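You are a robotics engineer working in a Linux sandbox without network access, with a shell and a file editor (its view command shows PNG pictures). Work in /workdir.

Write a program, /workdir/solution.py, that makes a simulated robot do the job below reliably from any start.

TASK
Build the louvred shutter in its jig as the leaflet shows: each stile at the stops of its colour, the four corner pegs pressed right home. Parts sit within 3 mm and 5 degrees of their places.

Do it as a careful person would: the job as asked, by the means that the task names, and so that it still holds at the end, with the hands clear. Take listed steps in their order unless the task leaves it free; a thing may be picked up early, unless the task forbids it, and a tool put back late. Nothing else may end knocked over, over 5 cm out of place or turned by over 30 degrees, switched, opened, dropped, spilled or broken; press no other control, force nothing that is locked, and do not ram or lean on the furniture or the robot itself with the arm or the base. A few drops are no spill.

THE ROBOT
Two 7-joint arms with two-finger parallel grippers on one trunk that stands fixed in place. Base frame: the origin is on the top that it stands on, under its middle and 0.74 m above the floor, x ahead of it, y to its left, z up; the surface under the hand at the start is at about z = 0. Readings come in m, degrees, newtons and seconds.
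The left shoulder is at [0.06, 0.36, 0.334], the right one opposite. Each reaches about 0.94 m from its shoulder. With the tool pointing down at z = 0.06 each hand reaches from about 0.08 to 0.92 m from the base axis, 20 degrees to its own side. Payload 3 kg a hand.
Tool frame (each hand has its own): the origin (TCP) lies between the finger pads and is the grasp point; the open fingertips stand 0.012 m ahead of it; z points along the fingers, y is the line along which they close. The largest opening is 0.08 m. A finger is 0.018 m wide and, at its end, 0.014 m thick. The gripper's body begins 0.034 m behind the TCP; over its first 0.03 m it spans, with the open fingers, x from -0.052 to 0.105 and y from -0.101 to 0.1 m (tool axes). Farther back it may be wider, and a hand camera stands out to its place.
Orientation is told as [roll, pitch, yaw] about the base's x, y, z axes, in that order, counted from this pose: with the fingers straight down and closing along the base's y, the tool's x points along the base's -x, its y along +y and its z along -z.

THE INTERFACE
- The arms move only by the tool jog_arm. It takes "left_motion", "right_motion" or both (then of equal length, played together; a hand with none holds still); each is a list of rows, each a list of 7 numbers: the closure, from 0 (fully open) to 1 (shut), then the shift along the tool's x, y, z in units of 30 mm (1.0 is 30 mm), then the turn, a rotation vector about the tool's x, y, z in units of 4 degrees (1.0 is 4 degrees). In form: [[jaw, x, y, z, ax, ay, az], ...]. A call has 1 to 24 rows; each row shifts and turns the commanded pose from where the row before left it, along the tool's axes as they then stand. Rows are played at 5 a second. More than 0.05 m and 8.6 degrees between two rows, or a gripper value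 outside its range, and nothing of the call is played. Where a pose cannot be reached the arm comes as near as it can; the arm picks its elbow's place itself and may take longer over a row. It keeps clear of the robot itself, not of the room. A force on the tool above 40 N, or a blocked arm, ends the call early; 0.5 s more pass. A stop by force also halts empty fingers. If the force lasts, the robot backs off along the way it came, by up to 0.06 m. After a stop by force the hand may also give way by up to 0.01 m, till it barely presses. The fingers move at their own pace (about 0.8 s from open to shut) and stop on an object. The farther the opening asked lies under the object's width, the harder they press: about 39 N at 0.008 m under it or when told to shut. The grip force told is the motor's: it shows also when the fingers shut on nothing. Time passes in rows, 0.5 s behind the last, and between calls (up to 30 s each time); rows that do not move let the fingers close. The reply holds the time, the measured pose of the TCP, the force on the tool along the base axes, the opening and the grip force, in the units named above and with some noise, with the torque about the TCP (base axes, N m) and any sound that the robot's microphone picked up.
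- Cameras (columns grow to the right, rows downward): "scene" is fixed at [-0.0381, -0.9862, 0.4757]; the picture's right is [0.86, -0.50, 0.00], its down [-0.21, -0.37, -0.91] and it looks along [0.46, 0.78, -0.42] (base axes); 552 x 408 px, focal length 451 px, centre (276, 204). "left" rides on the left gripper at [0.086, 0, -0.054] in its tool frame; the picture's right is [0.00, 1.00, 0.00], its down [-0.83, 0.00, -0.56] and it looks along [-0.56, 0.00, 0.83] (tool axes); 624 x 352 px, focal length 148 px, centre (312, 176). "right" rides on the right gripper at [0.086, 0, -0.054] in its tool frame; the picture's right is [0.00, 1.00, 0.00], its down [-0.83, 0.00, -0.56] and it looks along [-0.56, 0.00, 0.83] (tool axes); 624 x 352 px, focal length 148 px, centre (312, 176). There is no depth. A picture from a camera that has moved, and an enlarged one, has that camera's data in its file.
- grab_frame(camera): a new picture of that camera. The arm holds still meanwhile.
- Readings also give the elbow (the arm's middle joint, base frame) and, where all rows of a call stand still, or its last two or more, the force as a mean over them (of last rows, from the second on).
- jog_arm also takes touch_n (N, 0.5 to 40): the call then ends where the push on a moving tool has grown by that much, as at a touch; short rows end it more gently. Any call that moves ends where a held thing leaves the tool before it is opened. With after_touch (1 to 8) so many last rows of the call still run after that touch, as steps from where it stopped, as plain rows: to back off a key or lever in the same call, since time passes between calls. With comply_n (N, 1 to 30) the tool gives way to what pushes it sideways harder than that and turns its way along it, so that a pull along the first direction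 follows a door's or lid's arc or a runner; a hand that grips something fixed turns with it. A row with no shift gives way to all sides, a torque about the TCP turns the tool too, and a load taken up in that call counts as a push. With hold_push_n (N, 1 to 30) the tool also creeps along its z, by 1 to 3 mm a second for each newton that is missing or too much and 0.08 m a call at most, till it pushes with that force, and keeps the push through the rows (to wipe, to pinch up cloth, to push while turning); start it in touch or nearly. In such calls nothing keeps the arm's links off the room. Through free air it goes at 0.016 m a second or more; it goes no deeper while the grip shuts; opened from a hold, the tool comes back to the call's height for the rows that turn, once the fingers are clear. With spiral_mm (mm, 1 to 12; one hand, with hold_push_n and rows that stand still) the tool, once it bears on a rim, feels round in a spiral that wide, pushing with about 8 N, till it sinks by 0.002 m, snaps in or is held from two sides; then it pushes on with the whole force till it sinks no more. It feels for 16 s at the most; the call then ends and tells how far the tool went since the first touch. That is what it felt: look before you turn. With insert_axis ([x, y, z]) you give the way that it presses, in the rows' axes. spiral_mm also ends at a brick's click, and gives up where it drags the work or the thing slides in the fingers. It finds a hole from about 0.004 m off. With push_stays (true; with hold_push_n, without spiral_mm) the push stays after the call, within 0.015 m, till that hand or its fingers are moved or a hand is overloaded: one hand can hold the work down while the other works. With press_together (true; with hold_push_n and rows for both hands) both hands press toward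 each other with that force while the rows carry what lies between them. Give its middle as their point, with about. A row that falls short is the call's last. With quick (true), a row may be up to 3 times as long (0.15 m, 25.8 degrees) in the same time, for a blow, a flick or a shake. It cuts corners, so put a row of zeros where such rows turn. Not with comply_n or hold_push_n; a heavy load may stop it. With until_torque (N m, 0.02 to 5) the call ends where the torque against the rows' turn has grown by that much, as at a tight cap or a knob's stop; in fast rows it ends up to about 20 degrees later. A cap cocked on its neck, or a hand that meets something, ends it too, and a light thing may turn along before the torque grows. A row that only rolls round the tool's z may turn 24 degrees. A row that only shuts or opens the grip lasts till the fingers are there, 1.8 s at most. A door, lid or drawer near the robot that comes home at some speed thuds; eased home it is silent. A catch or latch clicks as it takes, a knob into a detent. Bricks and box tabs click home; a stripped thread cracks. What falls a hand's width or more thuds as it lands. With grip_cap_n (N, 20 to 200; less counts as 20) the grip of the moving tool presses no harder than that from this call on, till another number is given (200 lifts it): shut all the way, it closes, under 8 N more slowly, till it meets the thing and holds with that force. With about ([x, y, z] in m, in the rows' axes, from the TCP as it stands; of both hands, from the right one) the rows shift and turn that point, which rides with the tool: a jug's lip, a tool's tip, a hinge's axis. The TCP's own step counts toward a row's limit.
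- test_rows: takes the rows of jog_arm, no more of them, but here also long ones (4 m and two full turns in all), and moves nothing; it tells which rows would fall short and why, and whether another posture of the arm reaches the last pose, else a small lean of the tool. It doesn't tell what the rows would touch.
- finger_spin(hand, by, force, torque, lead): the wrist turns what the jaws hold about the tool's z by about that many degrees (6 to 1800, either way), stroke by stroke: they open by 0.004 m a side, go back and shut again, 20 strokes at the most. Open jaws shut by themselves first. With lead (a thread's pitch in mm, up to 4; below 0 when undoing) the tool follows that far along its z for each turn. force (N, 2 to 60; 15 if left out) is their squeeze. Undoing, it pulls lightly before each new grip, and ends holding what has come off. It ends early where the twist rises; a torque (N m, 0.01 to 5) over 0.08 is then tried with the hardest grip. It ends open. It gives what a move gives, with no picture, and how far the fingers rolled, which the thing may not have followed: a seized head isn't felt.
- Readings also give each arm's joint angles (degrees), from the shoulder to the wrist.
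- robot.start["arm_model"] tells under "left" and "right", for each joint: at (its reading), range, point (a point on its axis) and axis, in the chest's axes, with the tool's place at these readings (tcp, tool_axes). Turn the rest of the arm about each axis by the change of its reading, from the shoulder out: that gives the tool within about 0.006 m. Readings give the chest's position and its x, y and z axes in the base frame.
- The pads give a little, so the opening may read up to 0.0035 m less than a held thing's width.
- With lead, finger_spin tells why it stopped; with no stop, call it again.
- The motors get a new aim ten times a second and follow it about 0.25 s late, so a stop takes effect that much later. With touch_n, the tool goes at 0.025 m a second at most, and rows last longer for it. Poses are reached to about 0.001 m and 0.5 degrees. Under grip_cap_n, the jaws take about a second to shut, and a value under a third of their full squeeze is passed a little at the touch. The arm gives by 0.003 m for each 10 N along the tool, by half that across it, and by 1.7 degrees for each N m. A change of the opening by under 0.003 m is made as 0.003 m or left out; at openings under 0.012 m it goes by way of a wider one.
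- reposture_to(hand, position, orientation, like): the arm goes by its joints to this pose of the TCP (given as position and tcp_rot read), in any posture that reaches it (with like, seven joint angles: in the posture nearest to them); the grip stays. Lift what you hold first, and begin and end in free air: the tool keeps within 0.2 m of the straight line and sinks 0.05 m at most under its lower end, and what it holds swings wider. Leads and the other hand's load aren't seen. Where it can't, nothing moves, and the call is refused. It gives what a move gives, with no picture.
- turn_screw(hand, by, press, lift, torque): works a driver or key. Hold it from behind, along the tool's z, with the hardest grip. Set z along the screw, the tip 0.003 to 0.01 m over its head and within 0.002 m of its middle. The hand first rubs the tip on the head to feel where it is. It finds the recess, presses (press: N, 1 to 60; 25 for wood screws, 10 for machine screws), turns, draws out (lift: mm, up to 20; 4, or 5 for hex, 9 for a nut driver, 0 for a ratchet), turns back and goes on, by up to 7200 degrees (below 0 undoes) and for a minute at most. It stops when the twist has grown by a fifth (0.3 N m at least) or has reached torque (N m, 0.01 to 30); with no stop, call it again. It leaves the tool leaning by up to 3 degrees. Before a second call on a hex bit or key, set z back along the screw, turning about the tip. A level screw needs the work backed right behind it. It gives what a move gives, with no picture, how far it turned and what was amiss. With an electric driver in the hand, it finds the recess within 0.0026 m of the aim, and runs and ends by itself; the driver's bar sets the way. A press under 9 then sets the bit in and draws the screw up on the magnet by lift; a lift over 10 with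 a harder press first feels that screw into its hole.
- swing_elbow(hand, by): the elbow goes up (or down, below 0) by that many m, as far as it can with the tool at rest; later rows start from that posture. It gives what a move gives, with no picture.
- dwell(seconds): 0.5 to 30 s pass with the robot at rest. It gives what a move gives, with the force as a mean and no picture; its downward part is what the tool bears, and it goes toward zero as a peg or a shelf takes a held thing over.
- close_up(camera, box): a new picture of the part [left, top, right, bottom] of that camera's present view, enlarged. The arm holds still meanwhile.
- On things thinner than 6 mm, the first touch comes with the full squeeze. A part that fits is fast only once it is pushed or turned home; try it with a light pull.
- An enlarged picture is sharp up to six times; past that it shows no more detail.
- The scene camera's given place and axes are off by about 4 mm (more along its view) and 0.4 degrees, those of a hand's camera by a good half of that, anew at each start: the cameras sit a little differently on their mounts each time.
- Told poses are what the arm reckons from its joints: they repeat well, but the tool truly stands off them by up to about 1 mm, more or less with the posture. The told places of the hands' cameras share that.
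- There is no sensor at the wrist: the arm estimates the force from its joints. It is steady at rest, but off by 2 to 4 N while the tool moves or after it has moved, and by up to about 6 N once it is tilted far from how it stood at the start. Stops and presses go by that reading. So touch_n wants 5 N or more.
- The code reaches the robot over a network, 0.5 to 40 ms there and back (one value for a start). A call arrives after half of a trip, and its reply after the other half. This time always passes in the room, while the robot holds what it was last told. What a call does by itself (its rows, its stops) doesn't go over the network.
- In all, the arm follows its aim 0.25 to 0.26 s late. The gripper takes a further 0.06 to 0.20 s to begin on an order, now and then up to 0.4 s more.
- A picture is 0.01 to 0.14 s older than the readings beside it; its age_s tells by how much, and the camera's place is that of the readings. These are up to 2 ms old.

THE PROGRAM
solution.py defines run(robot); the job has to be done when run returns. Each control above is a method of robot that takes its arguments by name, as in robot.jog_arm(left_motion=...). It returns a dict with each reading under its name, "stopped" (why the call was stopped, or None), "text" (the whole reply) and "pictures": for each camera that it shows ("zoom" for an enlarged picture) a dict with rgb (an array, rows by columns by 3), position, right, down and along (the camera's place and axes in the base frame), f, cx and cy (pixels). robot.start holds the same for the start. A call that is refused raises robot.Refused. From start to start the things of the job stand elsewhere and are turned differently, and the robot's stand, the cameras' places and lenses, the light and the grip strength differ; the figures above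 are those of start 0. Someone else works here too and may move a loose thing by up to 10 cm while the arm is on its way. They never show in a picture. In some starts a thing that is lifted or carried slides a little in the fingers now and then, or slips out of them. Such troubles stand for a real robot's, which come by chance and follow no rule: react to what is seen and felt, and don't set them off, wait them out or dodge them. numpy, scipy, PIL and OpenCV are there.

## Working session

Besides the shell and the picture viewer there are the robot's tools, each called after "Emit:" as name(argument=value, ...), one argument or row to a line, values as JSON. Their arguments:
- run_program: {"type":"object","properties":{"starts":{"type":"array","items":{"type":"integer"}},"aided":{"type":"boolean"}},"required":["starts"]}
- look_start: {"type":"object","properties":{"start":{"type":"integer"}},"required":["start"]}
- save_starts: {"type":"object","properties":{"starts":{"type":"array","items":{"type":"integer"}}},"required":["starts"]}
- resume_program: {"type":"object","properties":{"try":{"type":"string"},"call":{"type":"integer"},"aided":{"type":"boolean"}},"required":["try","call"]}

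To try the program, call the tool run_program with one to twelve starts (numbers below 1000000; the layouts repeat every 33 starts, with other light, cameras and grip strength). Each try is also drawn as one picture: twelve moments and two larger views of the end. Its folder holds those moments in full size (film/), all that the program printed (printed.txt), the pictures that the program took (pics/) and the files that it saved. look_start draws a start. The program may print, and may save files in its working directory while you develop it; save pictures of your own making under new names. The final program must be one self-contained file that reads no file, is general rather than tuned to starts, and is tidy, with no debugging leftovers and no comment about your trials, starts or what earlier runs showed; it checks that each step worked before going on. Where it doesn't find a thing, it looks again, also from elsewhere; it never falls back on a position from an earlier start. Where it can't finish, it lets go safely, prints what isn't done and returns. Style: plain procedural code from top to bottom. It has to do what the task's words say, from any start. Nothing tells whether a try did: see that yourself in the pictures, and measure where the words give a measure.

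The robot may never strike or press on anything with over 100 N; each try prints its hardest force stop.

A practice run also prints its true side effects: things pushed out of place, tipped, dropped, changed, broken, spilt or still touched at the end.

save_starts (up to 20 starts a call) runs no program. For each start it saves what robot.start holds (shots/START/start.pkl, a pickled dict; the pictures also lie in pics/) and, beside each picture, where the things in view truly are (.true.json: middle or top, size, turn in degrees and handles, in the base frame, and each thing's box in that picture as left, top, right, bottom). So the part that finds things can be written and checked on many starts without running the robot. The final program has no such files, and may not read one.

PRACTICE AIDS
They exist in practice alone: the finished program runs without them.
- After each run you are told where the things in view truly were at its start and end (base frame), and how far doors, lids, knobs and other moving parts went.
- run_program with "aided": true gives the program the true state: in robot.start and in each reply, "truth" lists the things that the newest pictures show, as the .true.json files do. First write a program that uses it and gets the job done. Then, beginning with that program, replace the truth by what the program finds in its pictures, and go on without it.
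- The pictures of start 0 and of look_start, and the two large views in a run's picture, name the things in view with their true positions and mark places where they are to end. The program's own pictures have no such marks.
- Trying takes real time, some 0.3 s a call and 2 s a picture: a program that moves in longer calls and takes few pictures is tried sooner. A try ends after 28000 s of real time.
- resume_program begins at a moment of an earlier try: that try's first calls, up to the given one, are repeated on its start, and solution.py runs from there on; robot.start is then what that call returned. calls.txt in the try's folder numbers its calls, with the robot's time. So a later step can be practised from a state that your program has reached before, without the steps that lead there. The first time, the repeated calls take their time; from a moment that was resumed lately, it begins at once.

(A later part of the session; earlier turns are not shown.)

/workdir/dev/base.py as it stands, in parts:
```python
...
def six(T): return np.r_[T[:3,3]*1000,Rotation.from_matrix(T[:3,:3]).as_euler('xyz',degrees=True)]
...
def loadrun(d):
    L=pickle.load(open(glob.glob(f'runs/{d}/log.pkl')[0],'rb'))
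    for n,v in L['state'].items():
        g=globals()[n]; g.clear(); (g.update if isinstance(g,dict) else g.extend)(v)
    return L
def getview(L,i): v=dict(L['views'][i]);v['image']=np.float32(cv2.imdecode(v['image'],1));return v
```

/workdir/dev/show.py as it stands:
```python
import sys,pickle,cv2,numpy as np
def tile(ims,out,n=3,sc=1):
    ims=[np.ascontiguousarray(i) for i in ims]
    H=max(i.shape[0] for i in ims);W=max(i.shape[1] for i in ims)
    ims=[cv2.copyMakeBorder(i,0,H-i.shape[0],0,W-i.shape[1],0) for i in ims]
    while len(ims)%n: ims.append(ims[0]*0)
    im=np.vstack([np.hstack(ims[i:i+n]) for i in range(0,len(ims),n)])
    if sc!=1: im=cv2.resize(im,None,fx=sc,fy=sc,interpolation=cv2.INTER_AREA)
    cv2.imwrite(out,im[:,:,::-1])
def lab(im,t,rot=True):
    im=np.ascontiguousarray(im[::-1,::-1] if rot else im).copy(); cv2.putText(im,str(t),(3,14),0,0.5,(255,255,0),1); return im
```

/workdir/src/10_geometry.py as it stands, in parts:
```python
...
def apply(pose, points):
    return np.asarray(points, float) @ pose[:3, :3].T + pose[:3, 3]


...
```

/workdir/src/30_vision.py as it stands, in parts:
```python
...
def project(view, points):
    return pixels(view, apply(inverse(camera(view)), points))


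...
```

```bash
cd /workdir && ls dev runs | head -120 && cat dev/hooks.py dev/drop.py dev/mkres.sh dev/e1.py dev/o.sh dev/g.sh dev/sf.py
```

```text
dev:
_state.py
base.py
build.sh
bundle.py
c.py
col.py
drop.py
e1.py
ed.py
fal.py
g.sh
hooks.py
inh.py
jig0.py
jig1.py
jig2.py
kin.py
lib0.py
lint.py
mkres.sh
mont.py
mounts.pkl
o.sh
parts1.py
parts2.py
refit.py
res.py
sf.py
show.py
sum.py
sum2.py
t1.py
t2.py
t3.py
t4.py
t5.py
t6.py
t7.py
t8.py
tile.py
tr.py
wall.py

runs:
002_start1
004_start0
005_start0
006_start0
006_start1
006_start16
007_start0
008_start0
009_start0
010_start0
010_start2
011_start0
011_start2
012_start0
013_start0
013_start2
013_start3
013_start4
014_start14
014_start16
014_start19
014_start20
014_start23
014_start29
016_start19
016_start20
016_start29
017_start20
018_start20
019_start17
019_start19
019_start22
019_start25
019_start5
019_start6
020_start10
020_start11
020_start17
020_start26
020_start31
020_start7
020_start8
020_start9
021_start26
021_start31
021_start8
021_start9
022_start12
022_start13
022_start15
022_start18
022_start21
022_start24
022_start9
023_start9
024_start9
025_start9
026_start9
027_start9
028_start27
028_start28
028_start30
028_start32


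# ======== dev hooks
import pickle, time, os, sys, traceback, warnings; warnings.simplefilter("ignore")
np.set_printoptions(precision=1, suppress=True, linewidth=200)
_F = open('out.txt', 'w'); _N = [0]; _D = [0]; _VIEWS = {}; _FITS = []
def _six(T): return '[' + ' '.join('%.1f' % v for v in np.r_[T[:3, 3] * 1000, Rotation.from_matrix(T[:3, :3]).as_euler('xyz', degrees=True)]) + ']'
def _d(A, B): return '(' + ' '.join('%.1f' % v for v in difference(A, B) * np.r_[[1000] * 3, [57.3] * 3]) + ')'
def _P(*a): print('%d %.0fs' % (_N[0], NOW.get('time_s', 0)), ' ' * _D[0], *a, file=_F, flush=True)
def _s(a):
    if isinstance(a, np.ndarray) and a.shape == (4, 4): return _six(a @ DOWN if a[2, 2] < -0.3 else a)
    if isinstance(a, dict): return a['kind'] + _six(a['pose']) if 'kind' in a else 'v%s' % a.get('id')
    if isinstance(a, (tuple, list)): return '<' + ','.join(_s(x) for x in a[:6]) + '>'
    if isinstance(a, float): return '%.4f' % a
    return '' if isinstance(a, _R) else str(a)[:110]
class _R:
    def __init__(s, r): s._r = r; s.start = r.start; s.Refused = r.Refused
    def __getattr__(s, n):
        def f(**k):
            _N[0] += 1; r = getattr(s._r, n)(**k)
            for l in r['text'].split('\n'):
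                if not l.startswith(('left', 'right', 'chest', 'time_s', 'taken', 'stopped in', 'truth', 'hardest press', 'stops so far')) and 'times; it has' not in l: _P('TEXT', l[:200])
            return r
        return f
def _wrap(name):
    f = globals()[name]
    def g(*a, **k):
        if name == 'choose_grip' and not any(a[0] is p for p in PARTS): return f(*a, **k)
        _P('>' + name, *[_s(x) for x in a]); _D[0] += 1
        try: r = f(*a, **k)
        finally: _D[0] -= 1
        _P('<' + name, _s(r), *([np.round(NOW[a[1] + '_joint angles'])] if name == 'unwind' else [])); return r
    globals()[name] = g
for _n in 'pick place unwind sits put_down choose_grip survey find_jig find_leaflet calibrate recover install inspect search press_peg spot_fallen dip_in touch_off slide comb fish_out'.split():
    if _n in globals(): _wrap(_n)
_play = play
def play(robot, hand, poses, **o):
    r = _play(robot, hand, poses, **o)
    if len(poses) > 3 or r or sys._getframe(1).f_code.co_name == 'touch_off': _P('play', hand[0], len(poses), _six(poses[-1] @ DOWN), 'err', _d(poses[-1], tool_pose(hand)), 'F', NOW[hand + '_force'], 'o %.1f' % (NOW[hand + '_opening'] * 1000), o or '', (r or '').replace('the force on the tool changed by as much as was asked','TOUCH').split(';')[0][:90], 'q%s' % np.round(NOW[hand + '_joint angles']).astype(int) if len(poses) > 14 and not o else '')
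    return r
_settle = settle
def settle(robot, hand, goal, *a):
    r = _settle(robot, hand, goal, *a); _P('settled', _d(goal, tool_pose(hand))); return r
_travel = travel
def travel(robot, hand, goal, *a, **k):
    r = _travel(robot, hand, goal, *a, **k)
    if r: _P('TRAVELFAIL', r, _s(goal))
    return r
_picture = picture
def picture(robot, hand, *a, **k):
    v = _picture(robot, hand, *a, **k); v['id'] = _N[0]
    _VIEWS[v['id']] = dict(v, image=cv2.imencode('.jpg', v['image'].clip(0, 255).astype(np.uint8), [1, 95])[1], parts=[dict(p) for p in PARTS], truth=NOW.get('truth')); return v
_fit = fit; _Q = [0]; _best_fit = best_fit
def best_fit(views, kind, guesses, reaches):
    _Q[0] = 1; r = _best_fit(views, kind, guesses, reaches); _Q[0] = 0
    _P('fit#%d' % len(_FITS), 'BEST of', len(guesses), [v['id'] for v in views], _s(r))
    if r[0]: _FITS.append(([v['id'] for v in views], kind, None, None, reaches, [np.float32(s) for s in surroundings()], r[0]['pose']))
    return r
def fit(views, model, guess, spread, reaches, solids=(), **k):
    r = _fit(views, model, guess, spread, reaches, solids, **k)
    if _Q[0]: return r
    name = [n for n in MODELS if MODELS[n] is model][0]
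    _P('fit#%d' % len(_FITS), name, [v['id'] for v in views], _six(r[0]), 'd', _d(guess, r[0]), 'sup %.2f' % r[1])
    _FITS.append(([v['id'] for v in views], name, guess, spread, reaches, [np.float32(s) for s in solids], r[0])); return r
_run = run
def run(robot):
    t = time.process_time()
    try: _run(_R(robot))
    except Exception: _P(traceback.format_exc()); raise
    finally:
        for h in JIG: _P('JIG', h, _six(JIG[h]), _six(MOUNT[h]))
        _P('END cpu %.0f' % (time.process_time() - t))
        pickle.dump(dict(views=_VIEWS, fits=_FITS, state={n: globals()[n] for n in 'LENS MOUNT GAIN SHOULDER JIG PARTS FIXED RACKS HOMES'.split()}), open('log.pkl', 'wb'))

# ======== forced drops (practice only)
import random
_DROP = dict(n=None, done=set(), seat=None); _KINDS = ('blue stile', 'red stile', 'rail', 'slat', 'cover strip', 'peg'); _PROB = dict(slat=1.0, peg=1.0)
_jog = _R.__getattr__
def _ga(s, n):
    f = _jog(s, n)
    if n != 'jog_arm': return f
    def g(**k):
        key = [a for a in k if a.endswith('_motion')][0]; hand = key[:-7]; rows = k[key]
        if _DROP['n'] is None or not holds(hand): return f(**k)
        if len(rows) <= _DROP['n']: _DROP['n'] -= len(rows); return f(**k)
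        n, _DROP['n'] = _DROP['n'], None
        jaw = 1 - max(0.014, SPAN[hand] + 0.006) / WIDE
        rows = rows[:n] + [[jaw] + r[1:] for r in (rows + [[0] * 7] * 3)[n:n + 3]]
        _P('NOTE forced drop'); f(**{key: rows[:24]}); r = dict(f(**{key: [[1.0] + [0] * 6] * 3})); r['stopped'] = 'forced'; return r
    return g
_R.__getattr__ = _ga
_install = install
def install(robot, number):
    if number == 0: random.seed(float(NOW['left_position'][0]) + LENS['left']['f'])
    _DROP['n'] = random.randint(10, 22) if random.random() < _PROB.get(SEATS[number][0], 0.4) else None
    r = _install(robot, number)
    return r or SEATS[number][0] in ('slat', 'peg')
# mkres.sh RUN CALL exp.py [more.py] : solution.py = src + hooks + state of RUN (parts as at CALL) + experiment (defines _run)
cd /workdir; python3 - "$1" "$2" > dev/_state.py <<'P'
import pickle,base64,sys
L=pickle.load(open(f'runs/{sys.argv[1]}/log.pkl','rb'));S=L['state']
S['PARTS']=L['views'][max(i for i in L['views'] if i<=int(sys.argv[2]))]['parts']
print('_STATE=%r'%base64.b64encode(pickle.dumps(S)))
P
shift; shift; sh dev/build.sh dev/res.py dev/_state.py $@
def _run(robot):
    _restore(robot, _STATE)
    search(robot, dict(new_part('slat', shift(0.355,-0.112,0.095)), fallen=True))
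    for p in PARTS:
        if p['kind']=='slat' and not p['fallen'] and p['seat'] is None: p['seat']=16
    _go_on(robot, 9, 10)
# sh dev/o.sh RUN from to [width]
awk -v a=$2 -v b=$3 '$1>=a && $1<=b' runs/$1/out.txt | grep -v "unwind" | sed -E 's/^([0-9]+) [0-9]+s +/\1 /; s/-0\.0/0/g; s/\.0\b//g; s/stopped in row/row/; s/\((left|right) hand\)//; s/the force on the tool passed its limit/LIMIT/; s/\(the read.*//' | cut -c1-${4:-170}
sh dev/o.sh $1 $2 $3 175 | grep -v "settled\|>choose" | sed -E "s/ o [0-9.]+//; s/\{'touch_n': ([0-9]+)\}/t\1/; s/play . //; s/ +q\[.*//"
# sf.py RUN f12 v30 ... : draw fits / views
exec(open('dev/base.py').read())
L=loadrun(sys.argv[1]);ims=[]
for a in sys.argv[2:]:
    if a[0]=='v': ims.append(lab(draw(getview(L,int(a[1:])),[]),a));continue
    ids,name,guess,spread,reaches,solids,T=L['fits'][int(a[1:])]
    for i in ids:
        v=getview(L,i);m=MODELS[name]
        if 'outline' in m: m=m['outline'](apply(inverse(T),camera(v)[:3,3]))
        ims.append(lab(draw(v,[(m,T)],solids),f'{a} v{i}'))
tile(ims,'v/a.png',min(3,len(ims)) if len(ims)!=4 else 2,1 if len(ims)<=4 else 0.8)
```

```bash
cd /workdir && cat dev/sum2.py; cat dev/base.py; cat dev/ed.py
```

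```text
# chain of events per seat, only seats with trouble
import sys,re,glob
for d in [x for a in sys.argv[1:] for x in sorted(glob.glob(f'runs/{a}*'))]:
    print('==',d);ev=[];bad=False
    for l in open(d+'/out.txt'):
        w=l.split();n=w[0] if w else ''
        m=re.search(r'>install +(\d+)',l)
        if m: ev=['[%s]@%s'%(m.group(1),n)];bad=False
        if 'forced drop' in l or 'left the tool' in l and 'play' in l: ev.append('DROP@'+n);bad=True
        m=re.search(r'(fit#\d+) BEST of (\d+) \[.*?\] <(?:\D*\[(.*?)\]|None),([\d.]+)>',l)
        if m: ev.append('f%s(%s|%.2f)'%(m.group(1)[4:],' '.join('%.0f'%float(x) for x in (m.group(3) or '').split()),float(m.group(4))))
        m=re.search(r'<(pick|place|slide|sits|press\w*|choose_grip) (False|None)',l)
        if m: ev.append(m.group(1)+'X@'+n);bad=True
        if "'touch_n': 8" in l and 'TOUCH' in l and ' o 0.0' not in l: ev.append('c@'+n);bad=True
        if '<pick True' in l: ev.append('p')
        if 'TRAVELFAIL' in l and 'forced' not in l and 'left the tool' not in l: ev.append('TF@%s:%s'%(n,' '.join(w[3:])[:45].split('[')[0]));bad=True
        if 'passed its limit' in l and 'play' in l: ev.append('40N@'+n);bad=True
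        if 'TEXT' in l and 'snap' not in l and 'thud' not in l: ev.append('@%s'%n+' '.join(w[3:])[:60]);bad=True
        if 'Error' in l: print(l)
        m=re.search(r'<install (\w+)',l)
        if m and (bad or m.group(1)!='True'): print(' ',' '.join(ev)[:600],'OK' if m.group(1)=='True' else 'FAILED')
import os;os.environ['OPENBLAS_NUM_THREADS']='1'
import cv2,numpy as np,pickle,time,json
from scipy.spatial.transform import Rotation
np.set_printoptions(precision=2,suppress=True,linewidth=170)
exec(open('dev/show.py').read())
import glob
for _f in sorted(glob.glob('src/*.py')): exec(compile(open(_f).read(),_f,'exec'))
MOUNT.update(left=np.eye(4),right=np.eye(4))
def six(T): return np.r_[T[:3,3]*1000,Rotation.from_matrix(T[:3,:3]).as_euler('xyz',degrees=True)]
def mkview(z):
    T=np.eye(4);T[:3,:3]=Rotation.from_matrix(np.c_[z['right'],z['down'],z['along']]).as_matrix();T[:3,3]=z['position']
    tool=np.eye(4);tool[:3,3],tool[:3,:3]=z['tool']
    return dict(told=T,hand=z['hand'],f=z['f'],centre=np.array([z['cx'],z['cy']])-0.5,image=cv2.GaussianBlur(z['rgb'].astype(np.float32),(0,0),0.7),tool=tool,opening=z['opening'],tag=z['tag'])
def draw(view,items,solids=(),k=1):
    im=cv2.resize(view['image'].clip(0,255).astype(np.uint8),None,fx=k,fy=k,interpolation=cv2.INTER_CUBIC)
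    for model,pose in items:
        P=apply(pose,model['points']);s=in_sight(view,P,placed(model['solids'],pose)+list(solids))
        for u,v in (project(view,P[s])+0.5)*k-0.5: cv2.circle(im,(int(u*16),int(v*16)),14,(0,255,255),-1,cv2.LINE_AA,4)
    return im
def load(s,run='006'): return [mkview(z) for z in pickle.load(open(f'runs/{run}_start{s}/log.pkl','rb'))]
def loadrun(d):
    L=pickle.load(open(glob.glob(f'runs/{d}/log.pkl')[0],'rb'))
    for n,v in L['state'].items():
        g=globals()[n]; g.clear(); (g.update if isinstance(g,dict) else g.extend)(v)
    return L
def getview(L,i): v=dict(L['views'][i]);v['image']=np.float32(cv2.imdecode(v['image'],1));return v
import glob
def rep(a,b,cnt=1):
    fs=[f for f in glob.glob('/workdir/src/*.py')+['/workdir/dev/hooks.py'] if a in open(f).read()]
    n=sum(open(f).read().count(a) for f in fs)
    assert n==cnt,(n,a)
    for f in fs:
        s=open(f).read();open(f,'w').write(s.replace(a,b))
def fn(name,new):
    import re
    for f in sorted(glob.glob('/workdir/src/*.py')):
        s=open(f).read();m=re.search(r'^def %s\(.*?(?=^\S|\Z)'%name,s.replace('\ndef %s('%name,'\ndef %s('%name),re.S|re.M) if ('def %s('%name) in s else None
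        if m:
            i=m.start();m2=re.search(r'^\S',s[i+3:].split('\n',1)[1],re.M)
            j=len(s) if not m2 else i+3+len(s[i+3:].split('\n',1)[0])+1+m2.start()
            open(f,'w').write(s[:i]+(new.strip('\n')+'\n\n\n' if new.strip() else '')+s[j:]);return
    raise KeyError(name)
```

```bash
cd /workdir && sh dev/g.sh 028_start30 1225 1345 | head -130
```

```text
1225 4 [318.2 -338 12.7 0.5 -0.1 -6.1] err (-0.1 0.2 0 -0.1 0.1 0) F [-1.2, 1.4, 0.3]   
1226 21 [318.8 -337.9 93.9 0.1 0.3 -6.2] err (-0.3 -0.2 0.1 0.2 0.1 0.1) F [-0.8, -0.2, -2] t15  
1226 >put_down  left peg[315.2 -367.5 3.8 -62.6 -89.7 -33.6]
1228 47 [480 420 110 0 0 0] err (1.6 -0.5 1.1 0.3 -0.1 -0.4) F [0, 0.8, -1.1]
1233 37 [480 420 12 0 0 0] err (0.1 0.6 0.6 -0.3 0.3 0) F [0.1, -0.1, -0.1] t8 row 12 : TOUCH 
1233 <put_down None
1234 4 [480.1 420.6 12.6 -0.3 0.3 0] err (0 0 0 0.1 -0.1 0) F [0, -0.3, -0.6]   
1235 10 [480.3 420.8 52.6 -0.3 0.3 0] err (0 -0.1 0.3 0 0 0) F [-1.4, -0.7, -1.9]   
1235 >search  peg[480 390.5 2.8 -135 -89.6 45]
1235 >spot_fallen  left peg 0.4800 0.3905
1236 20 [519.2 456.4 248.6 0 6 -120] err (-0.4 -0.8 0 0 0 -0.1) F [0.7, 1.4, -0.3]
1238 20 [403.5 391.5 248.6 0 6 0] err (-0.3 -0.6 0 0.2 0.2 0.1) F [0.6, 2.1, -1.7]
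1240 16 [479.1 314 248.6 0 6 90] err (0.2 0.3 -0.1 0.2 -0.1 0) F [1.2, 0.2, -1.3]
1241 fit#217 BEST of 8 [1237, 1239, 1241] <peg[479.8 389.1 6.9 -133.6 -89 43.3],0.8261>
1242 16 [400 360 200 0 15 0] err (0.1 0.4 -0.1 0.1 -0.1 0.2) F [0.2, 0.9, -1.6]
1244 20 [491.8 437.9 133.8 0 6 -120] err (0.2 -1.2 -0.4 -0.2 -0.2 0.3) F [0, -0.2, -0.5]
1246 16 [461.2 430.9 133.8 0 6 -30] err (0 -0.8 -0.5 -0.1 -0.2 0.1) F [1.2, 2.5, -1.8]
1248 20 [479.1 396.8 133.8 0 6 90] err (-0.3 -0.7 -0.3 0 0 -0.1) F [0, 0.6, 0.8]
1249 fit#218 BEST of 12 [1245, 1247, 1249, 1237] <peg[480.8 451 3.7 105.4 -89.5 -15.4],0.6875>
1249 <spot_fallen None
1249 <search None
1249 <fish_out True
1249 <choose_grip <left,[9 0 19 180 90 0],[372.7 21.2 180.1 27.2 -41.6 71.1]>
1249 >pick  left peg[480.8 451 3.7 105.4 -89.5 -15.4] [9 0 19 180 90 0]
1251 28 [480.8 431.9 70 0 0.1 -89.9] err (0 -0.5 -0.5 0 0.2 -0.1) F [1.9, 0.7, -0.1]
1252 fit#219 peg [1252] [480.9 454.5 3.6 106.5 -89.5 -16.5] d (0.1 3.4 -0.1 0 0 -0.1) sup 0.38
1252 fit#220 peg [1252] [480.8 451.3 0.1 104 -89.5 -13.9] d (0 0.2 0.1 0 0 0) sup 0.56
1252 fit#221 peg [1252] [481 451.5 7.4 106.2 -89.5 -16.1] d (0.2 0.4 -0.1 0 0 0) sup 0.50
1252 fit#222 peg [1252] [480.6 447.8 -3.7 104.3 -89.5 -14.1] d (-0.1 -3.2 0.1 0 0 0.1) sup 0.19
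1252 fit#223 peg [1252] [481.2 453.8 11.2 105.6 -89.5 -15.6] d (0.3 2.8 0 0 0 0) sup 0.38
1253 12 [480.8 432.2 30 0 0.1 -90] err (-0.2 -1.1 -0.7 0 0.2 0.1) F [1.5, 2.9, -1.8] t12  
1256 20 [480.8 432.2 6 0 0.1 -90] err (0 0.4 6.5 0.1 -0.2 0.1) F [-1.5, -0.1, -1.4] t6 row 15 : TOUCH 
1257 4 [480.8 432.6 12.5 0.2 0.2 -89.9] err (0.1 0 0.7 0 -0.1 -0.1) F [1, -0.3, -0.5]   
1258 11 [480.8 432.5 62.5 0.2 0.2 -89.9] err (-0.1 -0.3 0 0 0 0) F [0, 0.9, 0.3]   
1258 <pick True
1259 24 [379.5 14.1 198.7 -27.2 -41.6 -71.1] err (-1.2 0 0 -0.2 0.1 -0.3) F [1.4, 1.8, -2.3]
1260 fit#224 peg [1260] [370.4 20.6 176.7 26.9 -39.5 71.7] d (-0.2 2.7 -0.9 -1.8 0.1 0.8) sup 0.80
1260 <choose_grip <right,[0 0 62.8 0 26 -60],[0 0 0 0 0 90]>
1260 >pick  right peg[370.4 20.6 176.7 13.1 -45.1 92] [0 0 62.8 0 26 -60]
1261 18 [395 -46 243.9 44.2 6.2 50.6] err (2.2 -0.5 -2.1 -0.4 0.3 -0.4) F [-3.3, 1.3, 1.1]
1262 fit#225 peg [1262] [369.8 21.1 177.4 13.2 -45.1 92] d (-0.6 0.5 0.7 0 0 0) sup 0.38
1262 fit#226 peg [1262] [368.4 16.3 173.2 13.1 -45.1 92] d (-2.1 -1.6 -0.8 0 0 0) sup 0.38
1262 fit#227 peg [1262] [370.9 22 177.9 13.1 -45.1 92] d (0.6 -1.2 -1.5 0 0 0) sup 0.38
1262 fit#228 peg [1262] [371.8 16.1 171.8 13.1 -45.1 92] d (1.3 0.9 0.4 0 0 0) sup 0.42
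1262 fit#229 peg [1262] [370.2 26.3 182.4 13.1 -45.1 92] d (0 0.4 0.4 0 0 0) sup 0.13
1263 8 [392.9 -40.9 229.4 44.2 6.2 50.6] err (2.4 -0.3 -1.6 -0.4 0.3 -0.4) F [-2.9, 2.3, 2.7] t12  
1267 9 [387.6 -26.6 214.9 44.2 6.2 50.6] err (-0.1 -0.2 0.4 0.3 -0.1 0.1) F [-4, 2.5, 2.5] t12  
1268 4 [387.6 -26.6 214.9 44.2 6.2 50.6] err (-1.5 0.8 1.9 0.3 0.4 0.4) F [-7.3, 3.3, 4.7]   
1269 4 [379.5 14.1 198.7 -27.2 -41.6 -71.1] err (0.8 -0.3 -1.5 -0.4 -0.1 -0.1) F [0.3, 2.1, -1.2]   
1270 9 [389.2 42.4 225.2 -27.2 -41.6 -71.1] err (-1.4 0.3 0.8 -0.4 -0.1 0) F [-0.4, 1.1, -3.1]   
1271 11 [400.2 -60.7 249.3 44.2 6.2 50.6] err (0.5 0.4 0.1 -0.1 0.2 0.1) F [-2.7, 3.5, -0.6]   
1272 18 [400 360 200 0 15 0] err (-0.4 0.6 -0.3 0 0.1 -0.2) F [-0.1, 0.5, -1.6]
1274 10 [420 520 320 0 15 0] err (-0.3 0.2 0.8 0.2 0 0.1) F [2, 1.6, 0.4]   
1274 <pick True
1274 >place  right peg[385.4 -17.2 205.9 12.8 -44.6 92] [-97 -150 15 0 0 0] [0 0 0 0 0 90]
1275 15 [237.3 -120.7 139.3 0.6 26.4 30.3] err (0.1 -0.4 0.9 0.1 0 0.3) F [-1.6, 1, 1.2]
1276 fit#230 peg [1276] [238.3 -119.2 77.2 0.8 -1.1 90.3] d (0.7 1.3 0 1.1 0.8 0) sup 0.90
1276 fit#231 cover strip [1276] [238.4 29.5 47 0 -0.1 -90] d (0.8 -0.2 0 0 0 0) sup 0.89
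1277 6 [236.6 -121.1 124.3 -0.9 26.2 29.7] err (-0.1 0.1 0.7 0.3 0.2 0.3) F [-3.3, 1.4, 1.7]   
1282 19 [236.6 -121.1 81.3 -0.9 26.2 29.7] err (-0.2 -0.5 35.9 0.2 0.2 -0.2) F [-2.5, 0.6, 1.2] t8 row 5 : TOUCH 
1283 6 [236.6 -119.1 115.7 -0.9 26.2 29.7] err (0.8 0.1 1.2 -0.5 0 -0.3) F [-2.9, -2.1, 3.1]   
1285 6 [234.6 -121.1 115.7 -0.9 26.2 29.7] err (0.6 -0.3 0.6 -0.3 -0.1 -0.2) F [-2.3, 0.2, 1.8]   
1288 16 [236.6 -121.1 81.3 -0.9 26.2 29.7] err (0.9 0 35.2 -0.3 0.1 -0.2) F [-3.1, 0.5, 1.9] t8 row 3 : TOUCH 
1289 6 [236.6 -119.1 115 -0.9 26.2 29.7] err (-0.9 -0.7 -0.1 0.1 -0.4 0.4) F [-3.7, -0.9, 0.2]   
1291 6 [234.6 -121.1 115 -0.9 26.2 29.7] err (0.2 -0.7 -0.2 0.2 -0.4 0.4) F [-2.2, 0, -0.9]   
1294 16 [236.6 -121.1 81.3 -0.9 26.2 29.7] err (-0.2 -0.6 0.6 0.2 -0.4 0.4) F [-3.6, 2.1, 0.8] t8  
1295 4 [236.6 -121.1 81.3 -0.9 26.2 29.7] err (-0.1 -0.4 -0.2 0.2 -0.4 0.4) F [-4.1, 1.9, -0.4]   
1296 10 [251.7 -111.8 117.1 -0.9 26.2 29.7] err (-0.8 -0.8 0.6 0.2 -0.4 0.4) F [-3.5, 0.4, -1.3]   
1296 <place True
1296 >press_peg  right [-97 -150 15 0 0 0]
1297 9 [238.2 -119.3 127.1 0 6 53.5] err (-0.8 -0.8 0.5 0.1 -0.4 0.2) F [-2.1, 0.5, -0.8]   
1298 6 [238.2 -119.3 112.1 0 6 53.5] err (-0.7 -0.7 0.2 0.1 -0.3 0.2) F [-1.2, -0.1, 0.5]   
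1300 20 [238.2 -119.3 82.1 0 6 53.5] err (0.4 -0.1 11.9 0 0.1 0.2) F [-1.7, 0.5, 0.3] t8 row 13 : TOUCH 
1301 4 [238.6 -119.3 91 0.1 6.1 53.7] err (0.4 0.6 2.9 0.2 -0.1 0) F [-2.3, 1.1, 8.6]   
1302 4 [238.6 -119.2 88 0.1 6.1 53.7] err (1.8 2.3 5.9 0.2 -0.2 0) F [-2.8, 0.2, 18.7]   
1303 4 [238.5 -119.1 85 0.1 6.1 53.7] err (2.1 2.7 8.6 0.4 -0.2 0) F [-3.8, -1.1, 29.4]   
1304 4 [238.4 -119.2 84 0.1 6.1 53.7] err (2.2 2.8 9.5 0.3 -0.2 0) F [-3.9, -2.1, 32.9]   
1305 4 [238.2 -119.3 83 0.1 6.1 53.7] err (2.5 2.9 10.5 0.3 -0.2 0) F [-4, -3.6, 36.8]   
1306 10 [238.2 -119.3 127.1 0 6 53.5] err (-0.2 -0.1 0.1 0.1 0.1 -0.3) F [-2, -0.1, -1.4]   
1306 <press_peg False
1306 >press_peg  right [-97 -150 15 0 0 0]
1308 6 [238.2 -119.3 112.1 0 6 53.5] err (0 -0.4 -0.1 0.1 0.1 -0.3) F [-2.7, 1.2, 0.3]   
1310 20 [238.2 -119.3 82.1 0 6 53.5] err (0.7 0.1 12.1 0.1 0.1 0.2) F [-0.7, -0.2, -0.7] t8 row 13 : TOUCH 
1311 4 [239 -119.3 91.2 0.1 6 53.7] err (0.5 1 2.8 0.2 -0.1 0) F [-2.2, -0.6, 8.5]   
1312 4 [239 -119.4 88.2 0.1 6 53.7] err (1.5 2.6 5.6 0.2 -0.2 0) F [-2.9, 0.8, 17.3]   
1313 4 [238.9 -119.4 85.2 0.1 6 53.7] err (1.4 2.8 8.4 0.1 -0.4 -0.1) F [-4.7, -3.2, 31]   
1314 4 [238.8 -119.7 84.2 0.1 6 53.7] err (2.5 3 9.5 0.1 -0.5 -0.1) F [-4.1, -2.3, 32.9]   
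1315 4 [238.6 -119.9 83.2 0.1 6 53.7] err (1.8 3.3 10.3 0.1 -0.5 -0.1) F [-3.4, -3.3, 36.5]   
1316 10 [238.2 -119.3 127.1 0 6 53.5] err (-0.5 0.2 -0.2 -0.2 -0.2 0.2) F [-1.4, -0.2, -1.6]   
1316 <press_peg False
1316 >press_peg  right [-97 -150 15 0 0 0]
1318 6 [238.2 -119.3 112.1 0 6 53.5] err (-0.4 -0.1 0.5 -0.1 -0.2 0.2) F [-1.9, 0.2, 0]   
1320 20 [238.2 -119.3 82.1 0 6 53.5] err (0.1 0.2 12 -0.1 -0.2 -0.4) F [-1.9, 0.1, 0] t8 row 13 : TOUCH 
1321 4 [238.3 -119.1 91.1 -0.2 6 53.1] err (0.3 1 2.9 0.1 -0.2 0) F [-3, 0.3, 9.1]   
1322 4 [238.3 -119 88.1 -0.2 6 53.1] err (1.7 2.1 5.7 0.2 -0.2 0) F [-2.6, 0, 18.4]   
1323 4 [238.2 -119 85.1 -0.2 6 53.1] err (2.1 2.2 8.6 0.2 -0.2 0) F [-3.4, -3.8, 29.6]   
1324 4 [238.2 -119.2 84.1 -0.2 6 53.1] err (1.7 2.4 9.5 0.2 -0.2 0) F [-3.7, -4.3, 33.5]   
1325 4 [238 -119.5 83.1 -0.2 6 53.1] err (1.9 2.8 10.5 0.2 -0.2 0) F [-3.6, -4.1, 33.5]   
1326 4 [238 -119.8 82.1 -0.2 6 53.1] err (1.8 3.1 11.5 0.3 -0.2 0) F [-3.9, -2.8, 36.3]   
1327 10 [238.2 -119.3 127.1 0 6 53.5] err (-0.1 -0.3 0.1 0.4 0 0.3) F [-1.2, -0.5, -1.4]   
1327 <press_peg False
1327 >search  peg[237.5 -120.3 15.2 -0.1 0 0]
1327 >spot_fallen  right peg 0.2375 -0.1203
1329 29 [276.1 -55 247.7 0 6 -120] err (-0.1 -0.3 0.1 0.1 -0.1 -0.2) F [-2.2, -0.3, -1.5]
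1332 40 [172.2 -81.7 247.7 0 6 -30] err (-0.8 -0.3 -0.9 0 0.1 0.3) F [-1.1, 0, -0.6]
1334 24 [274.7 -186.5 247.7 0 6 120] err (-0.3 -0.2 -1.1 0.1 0.1 0.2) F [-3.1, 0.2, -1.5]
1335 fit#232 BEST of 24 [1330, 1333, 1335] <None,0.0000>
1335 <spot_fallen None
1335 >survey  <<right,0.2375,-0.1203>,<right,0.3175,0203>,<left,0.3200,0.4000>,<left,0.4600,0.4200>,<right,0.3000,-0.3800>,<right,0.5500,-0.3800>>
1336 21 [317.2 -119.4 306.6 0 34 0] err (0 -1.1 0 0.2 0.2 0.2) F [-3.6, 0.4, -0.9]
1338 8 [397.2 -19.4 306.6 0 34 0] err (0.2 -0.9 0.2 0.2 0.2 0.2) F [-3.1, 1, 0.4]   
1340 19 [420 -520 320 0 15 0] err (0.5 -0.5 -2.4 0.5 0.1 0.2) F [-2.6, 1.9, 0]
1341 8 [399.5 401 307.8 0 34 0] err (0 0.1 1 0.2 0.2 0.1) F [-0.4, 2, -1.8]   
1343 8 [539.5 421 307.8 0 34 0] err (0.2 0.6 0.9 0.2 0.2 0.1) F [-0.1, 1.5, -3.1]   
1345 9 [420 520 320 0 15 0] err (-0.6 0.1 1.1 0.2 0.2 -0.1) F [-0.5, 0.6, -1.8]   
```

```bash
cd /workdir && python3 dev/sf.py 028_start30 f218 f224 f230 && cp v/a.png v/b1.png && python3 dev/sf.py 028_start30 v1249 v1260 v1276 v1262
```

```text
(no output)
```

View /workdir/v/b1.png

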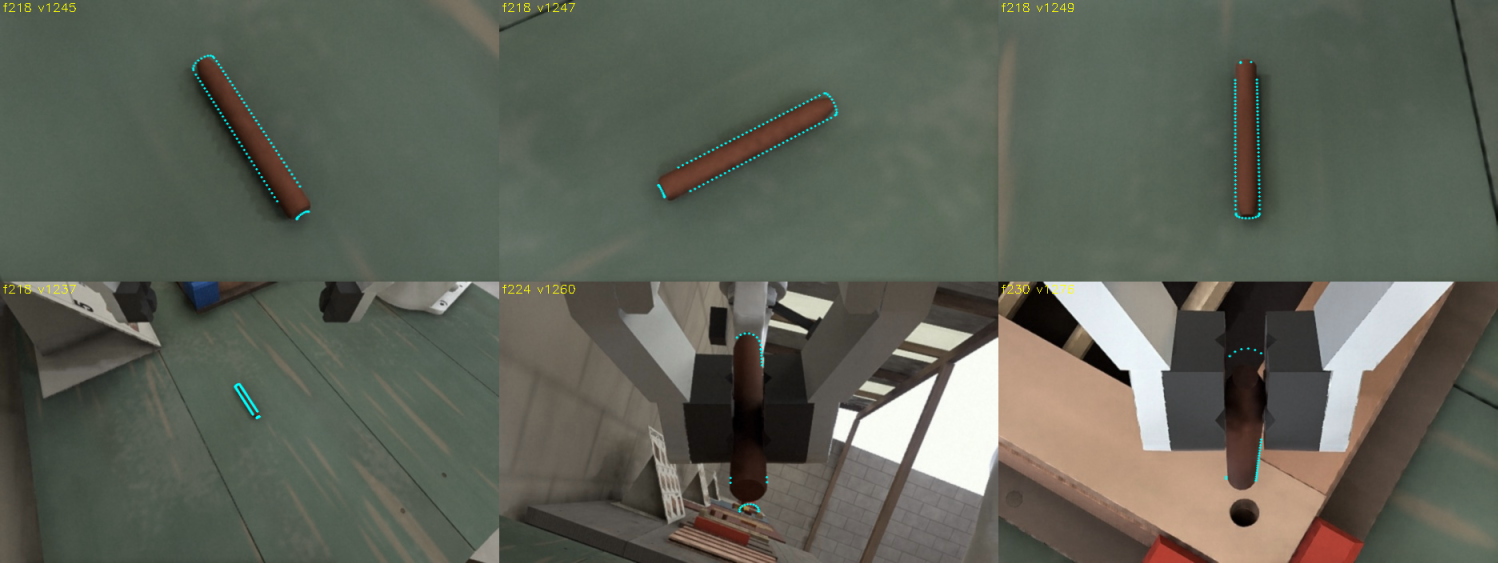

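View /workdir/v/a.png

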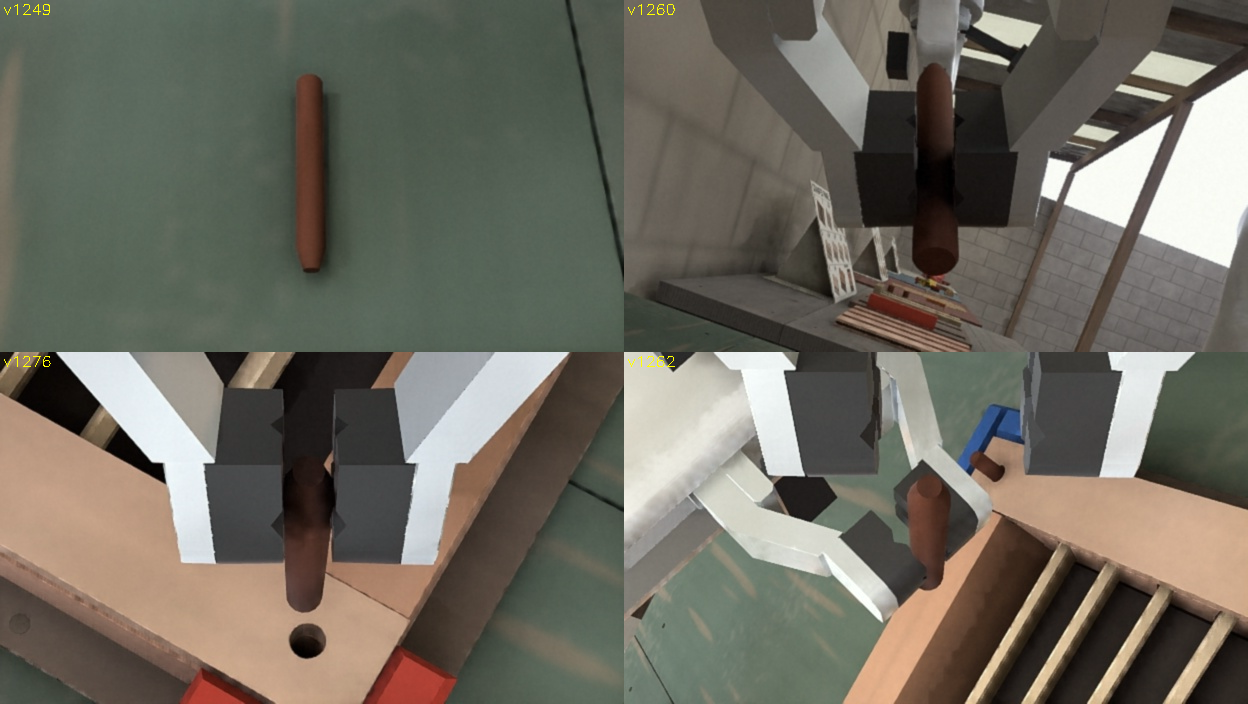

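```bash
cd /workdir && cp -r src src_v4 && cat > dev/t9.py <<'E'
exec(open('dev/base.py').read())
import re
cases=[]
for d in sorted(glob.glob('runs/02[3-8]*')):
    try: L=loadrun(d[5:])
    except Exception as e: continue
    for i,f in enumerate(L['fits']):
        if f[1]=='peg' and f[2] is None and len(f[0])>=3 and f[4][0]<0.004:
            print(d,i,f[0],six(f[6]))
            cases.append((d[5:],i))
pickle.dump(cases,open('v/pegcases.pkl','wb'))
ims=[]
for d,i in cases:
    L=loadrun(d);f=L['fits'][i];T=f[6]
    for j in f[0][:3]:
        v=getview(L,j)
        a,b=project(v,apply(T,[(0,0,0),(0,0,0.06)]))
        u=(b-a)/200;n=np.array([-u[1],u[0]])
        M=np.c_[u,n,a-25*u-35*n]
        im=cv2.warpAffine(v['image'],M,(250,70),flags=cv2.INTER_CUBIC|cv2.WARP_INVERSE_MAP).clip(0,255).astype(np.uint8)
        cv2.putText(im,f'{d[-2:]} f{i}',(2,10),0,0.35,(255,255,0))
        ims.append(im)
while len(ims)%6: ims.append(ims[0]*0)
cv2.imwrite('v/a.png',np.vstack([np.hstack(ims[k:k+6]) for k in range(0,len(ims),6)])[...,::-1])
E
python3 dev/t9.py
```

```text
runs/023_start9 1 [9, 11, 13, 2] [ 513.1     0.78    4.24  102.12  -89.32 -170.77]
runs/024_start9 1 [9, 11, 13, 2] [ 513.05    0.82    4.21 -100.89  -89.36   32.23]
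runs/024_start9 12 [124, 126, 128, 117] [519.79 -16.15   4.63 165.55 -89.8  125.69]
runs/024_start9 14 [146, 148, 150, 139] [522.26 -23.57   3.81 140.54 -89.69 150.66]
runs/024_start9 16 [170, 172, 174, 163] [ 533.27  -45.01    4.57  104.93  -89.27 -173.78]
runs/024_start9 18 [193, 195, 197, 186] [ 533.29  -45.33    4.63 -101.17  -88.99   32.31]
runs/024_start9 20 [218, 220, 222, 210] [533.33 -45.13   4.5  158.04 -89.59 133.04]
runs/024_start9 22 [244, 246, 248, 237] [ 533.29  -45.      4.61 -131.53  -89.64   62.64]
runs/024_start9 24 [268, 270, 272, 261] [ 533.32  -45.05    4.82 -140.69  -89.67   71.85]
runs/024_start9 26 [290, 292, 294, 283] [ 495.97    4.38    4.09  -88.92  -89.09 -160.87]
runs/024_start9 28 [314, 316, 318, 307] [ 518.55  -56.96    4.35  105.06  -89.32 -174.91]
runs/024_start9 30 [336, 338, 340, 329] [520.26 -58.75   3.77 121.12 -89.62 168.99]
runs/024_start9 32 [360, 362, 364, 353] [ 521.56  -62.06    3.86   70.63  -89.56 -140.61]
runs/024_start9 34 [381, 383, 385, 374] [ 521.36  -61.82    4.27 -108.25  -89.43   38.18]
runs/024_start9 36 [405, 407, 409, 398] [523.21 -65.98   4.11 -90.42 -89.24  20.33]
runs/024_start9 38 [428, 430, 432, 421] [526.12 -70.94   4.31 111.08 -89.37 178.64]
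runs/024_start9 40 [449, 451, 453, 442] [ 532.33  -87.46    3.96   97.09  -89.52 -167.4 ]
runs/024_start9 42 [474, 476, 478, 467] [ 548.74 -128.76    4.36 -162.94  -89.88   92.79]
runs/025_start9 1 [9, 11, 13, 2] [513.08   0.74   4.09 -92.54 -89.55  23.92]
runs/025_start9 3 [34, 36, 38, 27] [514.39  -3.25   4.18 -97.07 -89.12  28.59]
runs/025_start9 5 [57, 59, 61, 50] [537.15  25.06   4.08  79.65 -89.54 -79.12]
runs/028_start28 258 [1082, 1084, 1086, 1074] [ 451.76 -399.63    3.3  -117.49  -89.9   -13.42]
runs/028_start28 266 [1154, 1156, 1158, 1146] [ 350.92 -444.12    3.51  177.23  -89.76   26.47]
runs/028_start28 272 [1213, 1215, 1217, 1205] [ 246.2  -409.96    5.61  -22.23  -89.6   -97.47]
runs/028_start28 274 [1243, 1245, 1247, 1237] [ 257.88 -273.15    5.19  170.45  -89.25  -95.84]
runs/028_start28 276 [1271, 1273, 1275, 1265] [203.51 -95.24  46.34 178.27 -78.53 -90.8 ]
runs/028_start28 284 [1289, 1291, 1293, 1283] [ 267.13 -358.25    6.15  -66.88  -89.2    -8.1 ]
runs/028_start28 291 [1313, 1315, 1317, 1307] [ 266.99 -358.67    4.98   27.32  -89.03 -102.47]
runs/028_start28 295 [1340, 1342, 1344, 1334] [ 267.07 -358.4     5.41   98.79  -89.36 -173.7 ]
runs/028_start28 299 [1367, 1369, 1371, 1361] [ 267.3  -358.4     6.78  173.26  -88.72  112.17]
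runs/028_start28 305 [1389, 1391, 1393, 1383] [ 251.55 -299.75    7.79  160.75  -88.09  -56.14]
runs/028_start28 307 [1420, 1422, 1424, 1413] [473.8  448.72   3.78 104.34 -89.46  -4.  ]
runs/028_start28 314 [1490, 1492, 1494, 1482] [ 400.31 -421.88    3.61   73.51  -89.67  -49.5 ]
runs/028_start28 321 [1517, 1519, 1521, 1509] [ 396.41 -409.18    3.41 -122.61  -89.73    5.42]
runs/028_start30 170 [944, 946, 948, 937] [ 459.2  -392.22    4.12  -95.39  -89.57  -37.58]
runs/028_start30 181 [1012, 1014, 1016, 1005] [ 375.5  -450.77    4.36 -128.14  -89.5     9.7 ]
runs/028_start30 189 [1083, 1085, 1087, 1076] [ 397.74 -476.85   23.42    0.02   -0.17   13.72]
runs/028_start30 195 [1138, 1140, 1142, 1131] [ 315.12 -367.58    3.93  -72.16  -89.59  -24.06]
runs/028_start30 202 [1163, 1165, 1167, 1156] [ 315.09 -367.85    4.23   67.43  -89.8  -163.64]
runs/028_start30 209 [1187, 1189, 1191, 1180] [ 315.04 -367.45    4.13   67.99  -89.93 -164.19]
runs/028_start30 216 [1212, 1214, 1216, 1205] [ 315.19 -367.49    3.84  -62.58  -89.7   -33.63]
runs/028_start30 218 [1245, 1247, 1249, 1237] [480.77 451.02   3.72 105.41 -89.5  -15.36]
runs/028_start30 233 [1422, 1425, 1427, 1416] [258.73   4.14  72.73 179.7  -27.75  92.7 ]
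runs/028_start30 235 [1451, 1453, 1455, 1445] [ 236.35 -116.78   63.54  -13.01  -18.99  123.02]
runs/028_start32 210 [961, 963, 965, 954] [ 466.59 -378.16    4.3   -99.82  -89.41  -29.75]
runs/028_start32 222 [1031, 1033, 1035, 1024] [ 307.73 -484.66    2.99   -0.32    0.31 -109.06]
runs/028_start32 228 [1088, 1090, 1092, 1081] [ 452.71 -352.24    3.92   93.22  -89.77  160.09]
runs/028_start32 240 [1160, 1162, 1154, 1156] [ 325.33 -330.      3.8   -95.69  -89.15   -0.42]
runs/028_start32 242 [1193, 1195, 1197, 1186] [474.71 389.91   4.08  87.75 -89.28 172.12]
```

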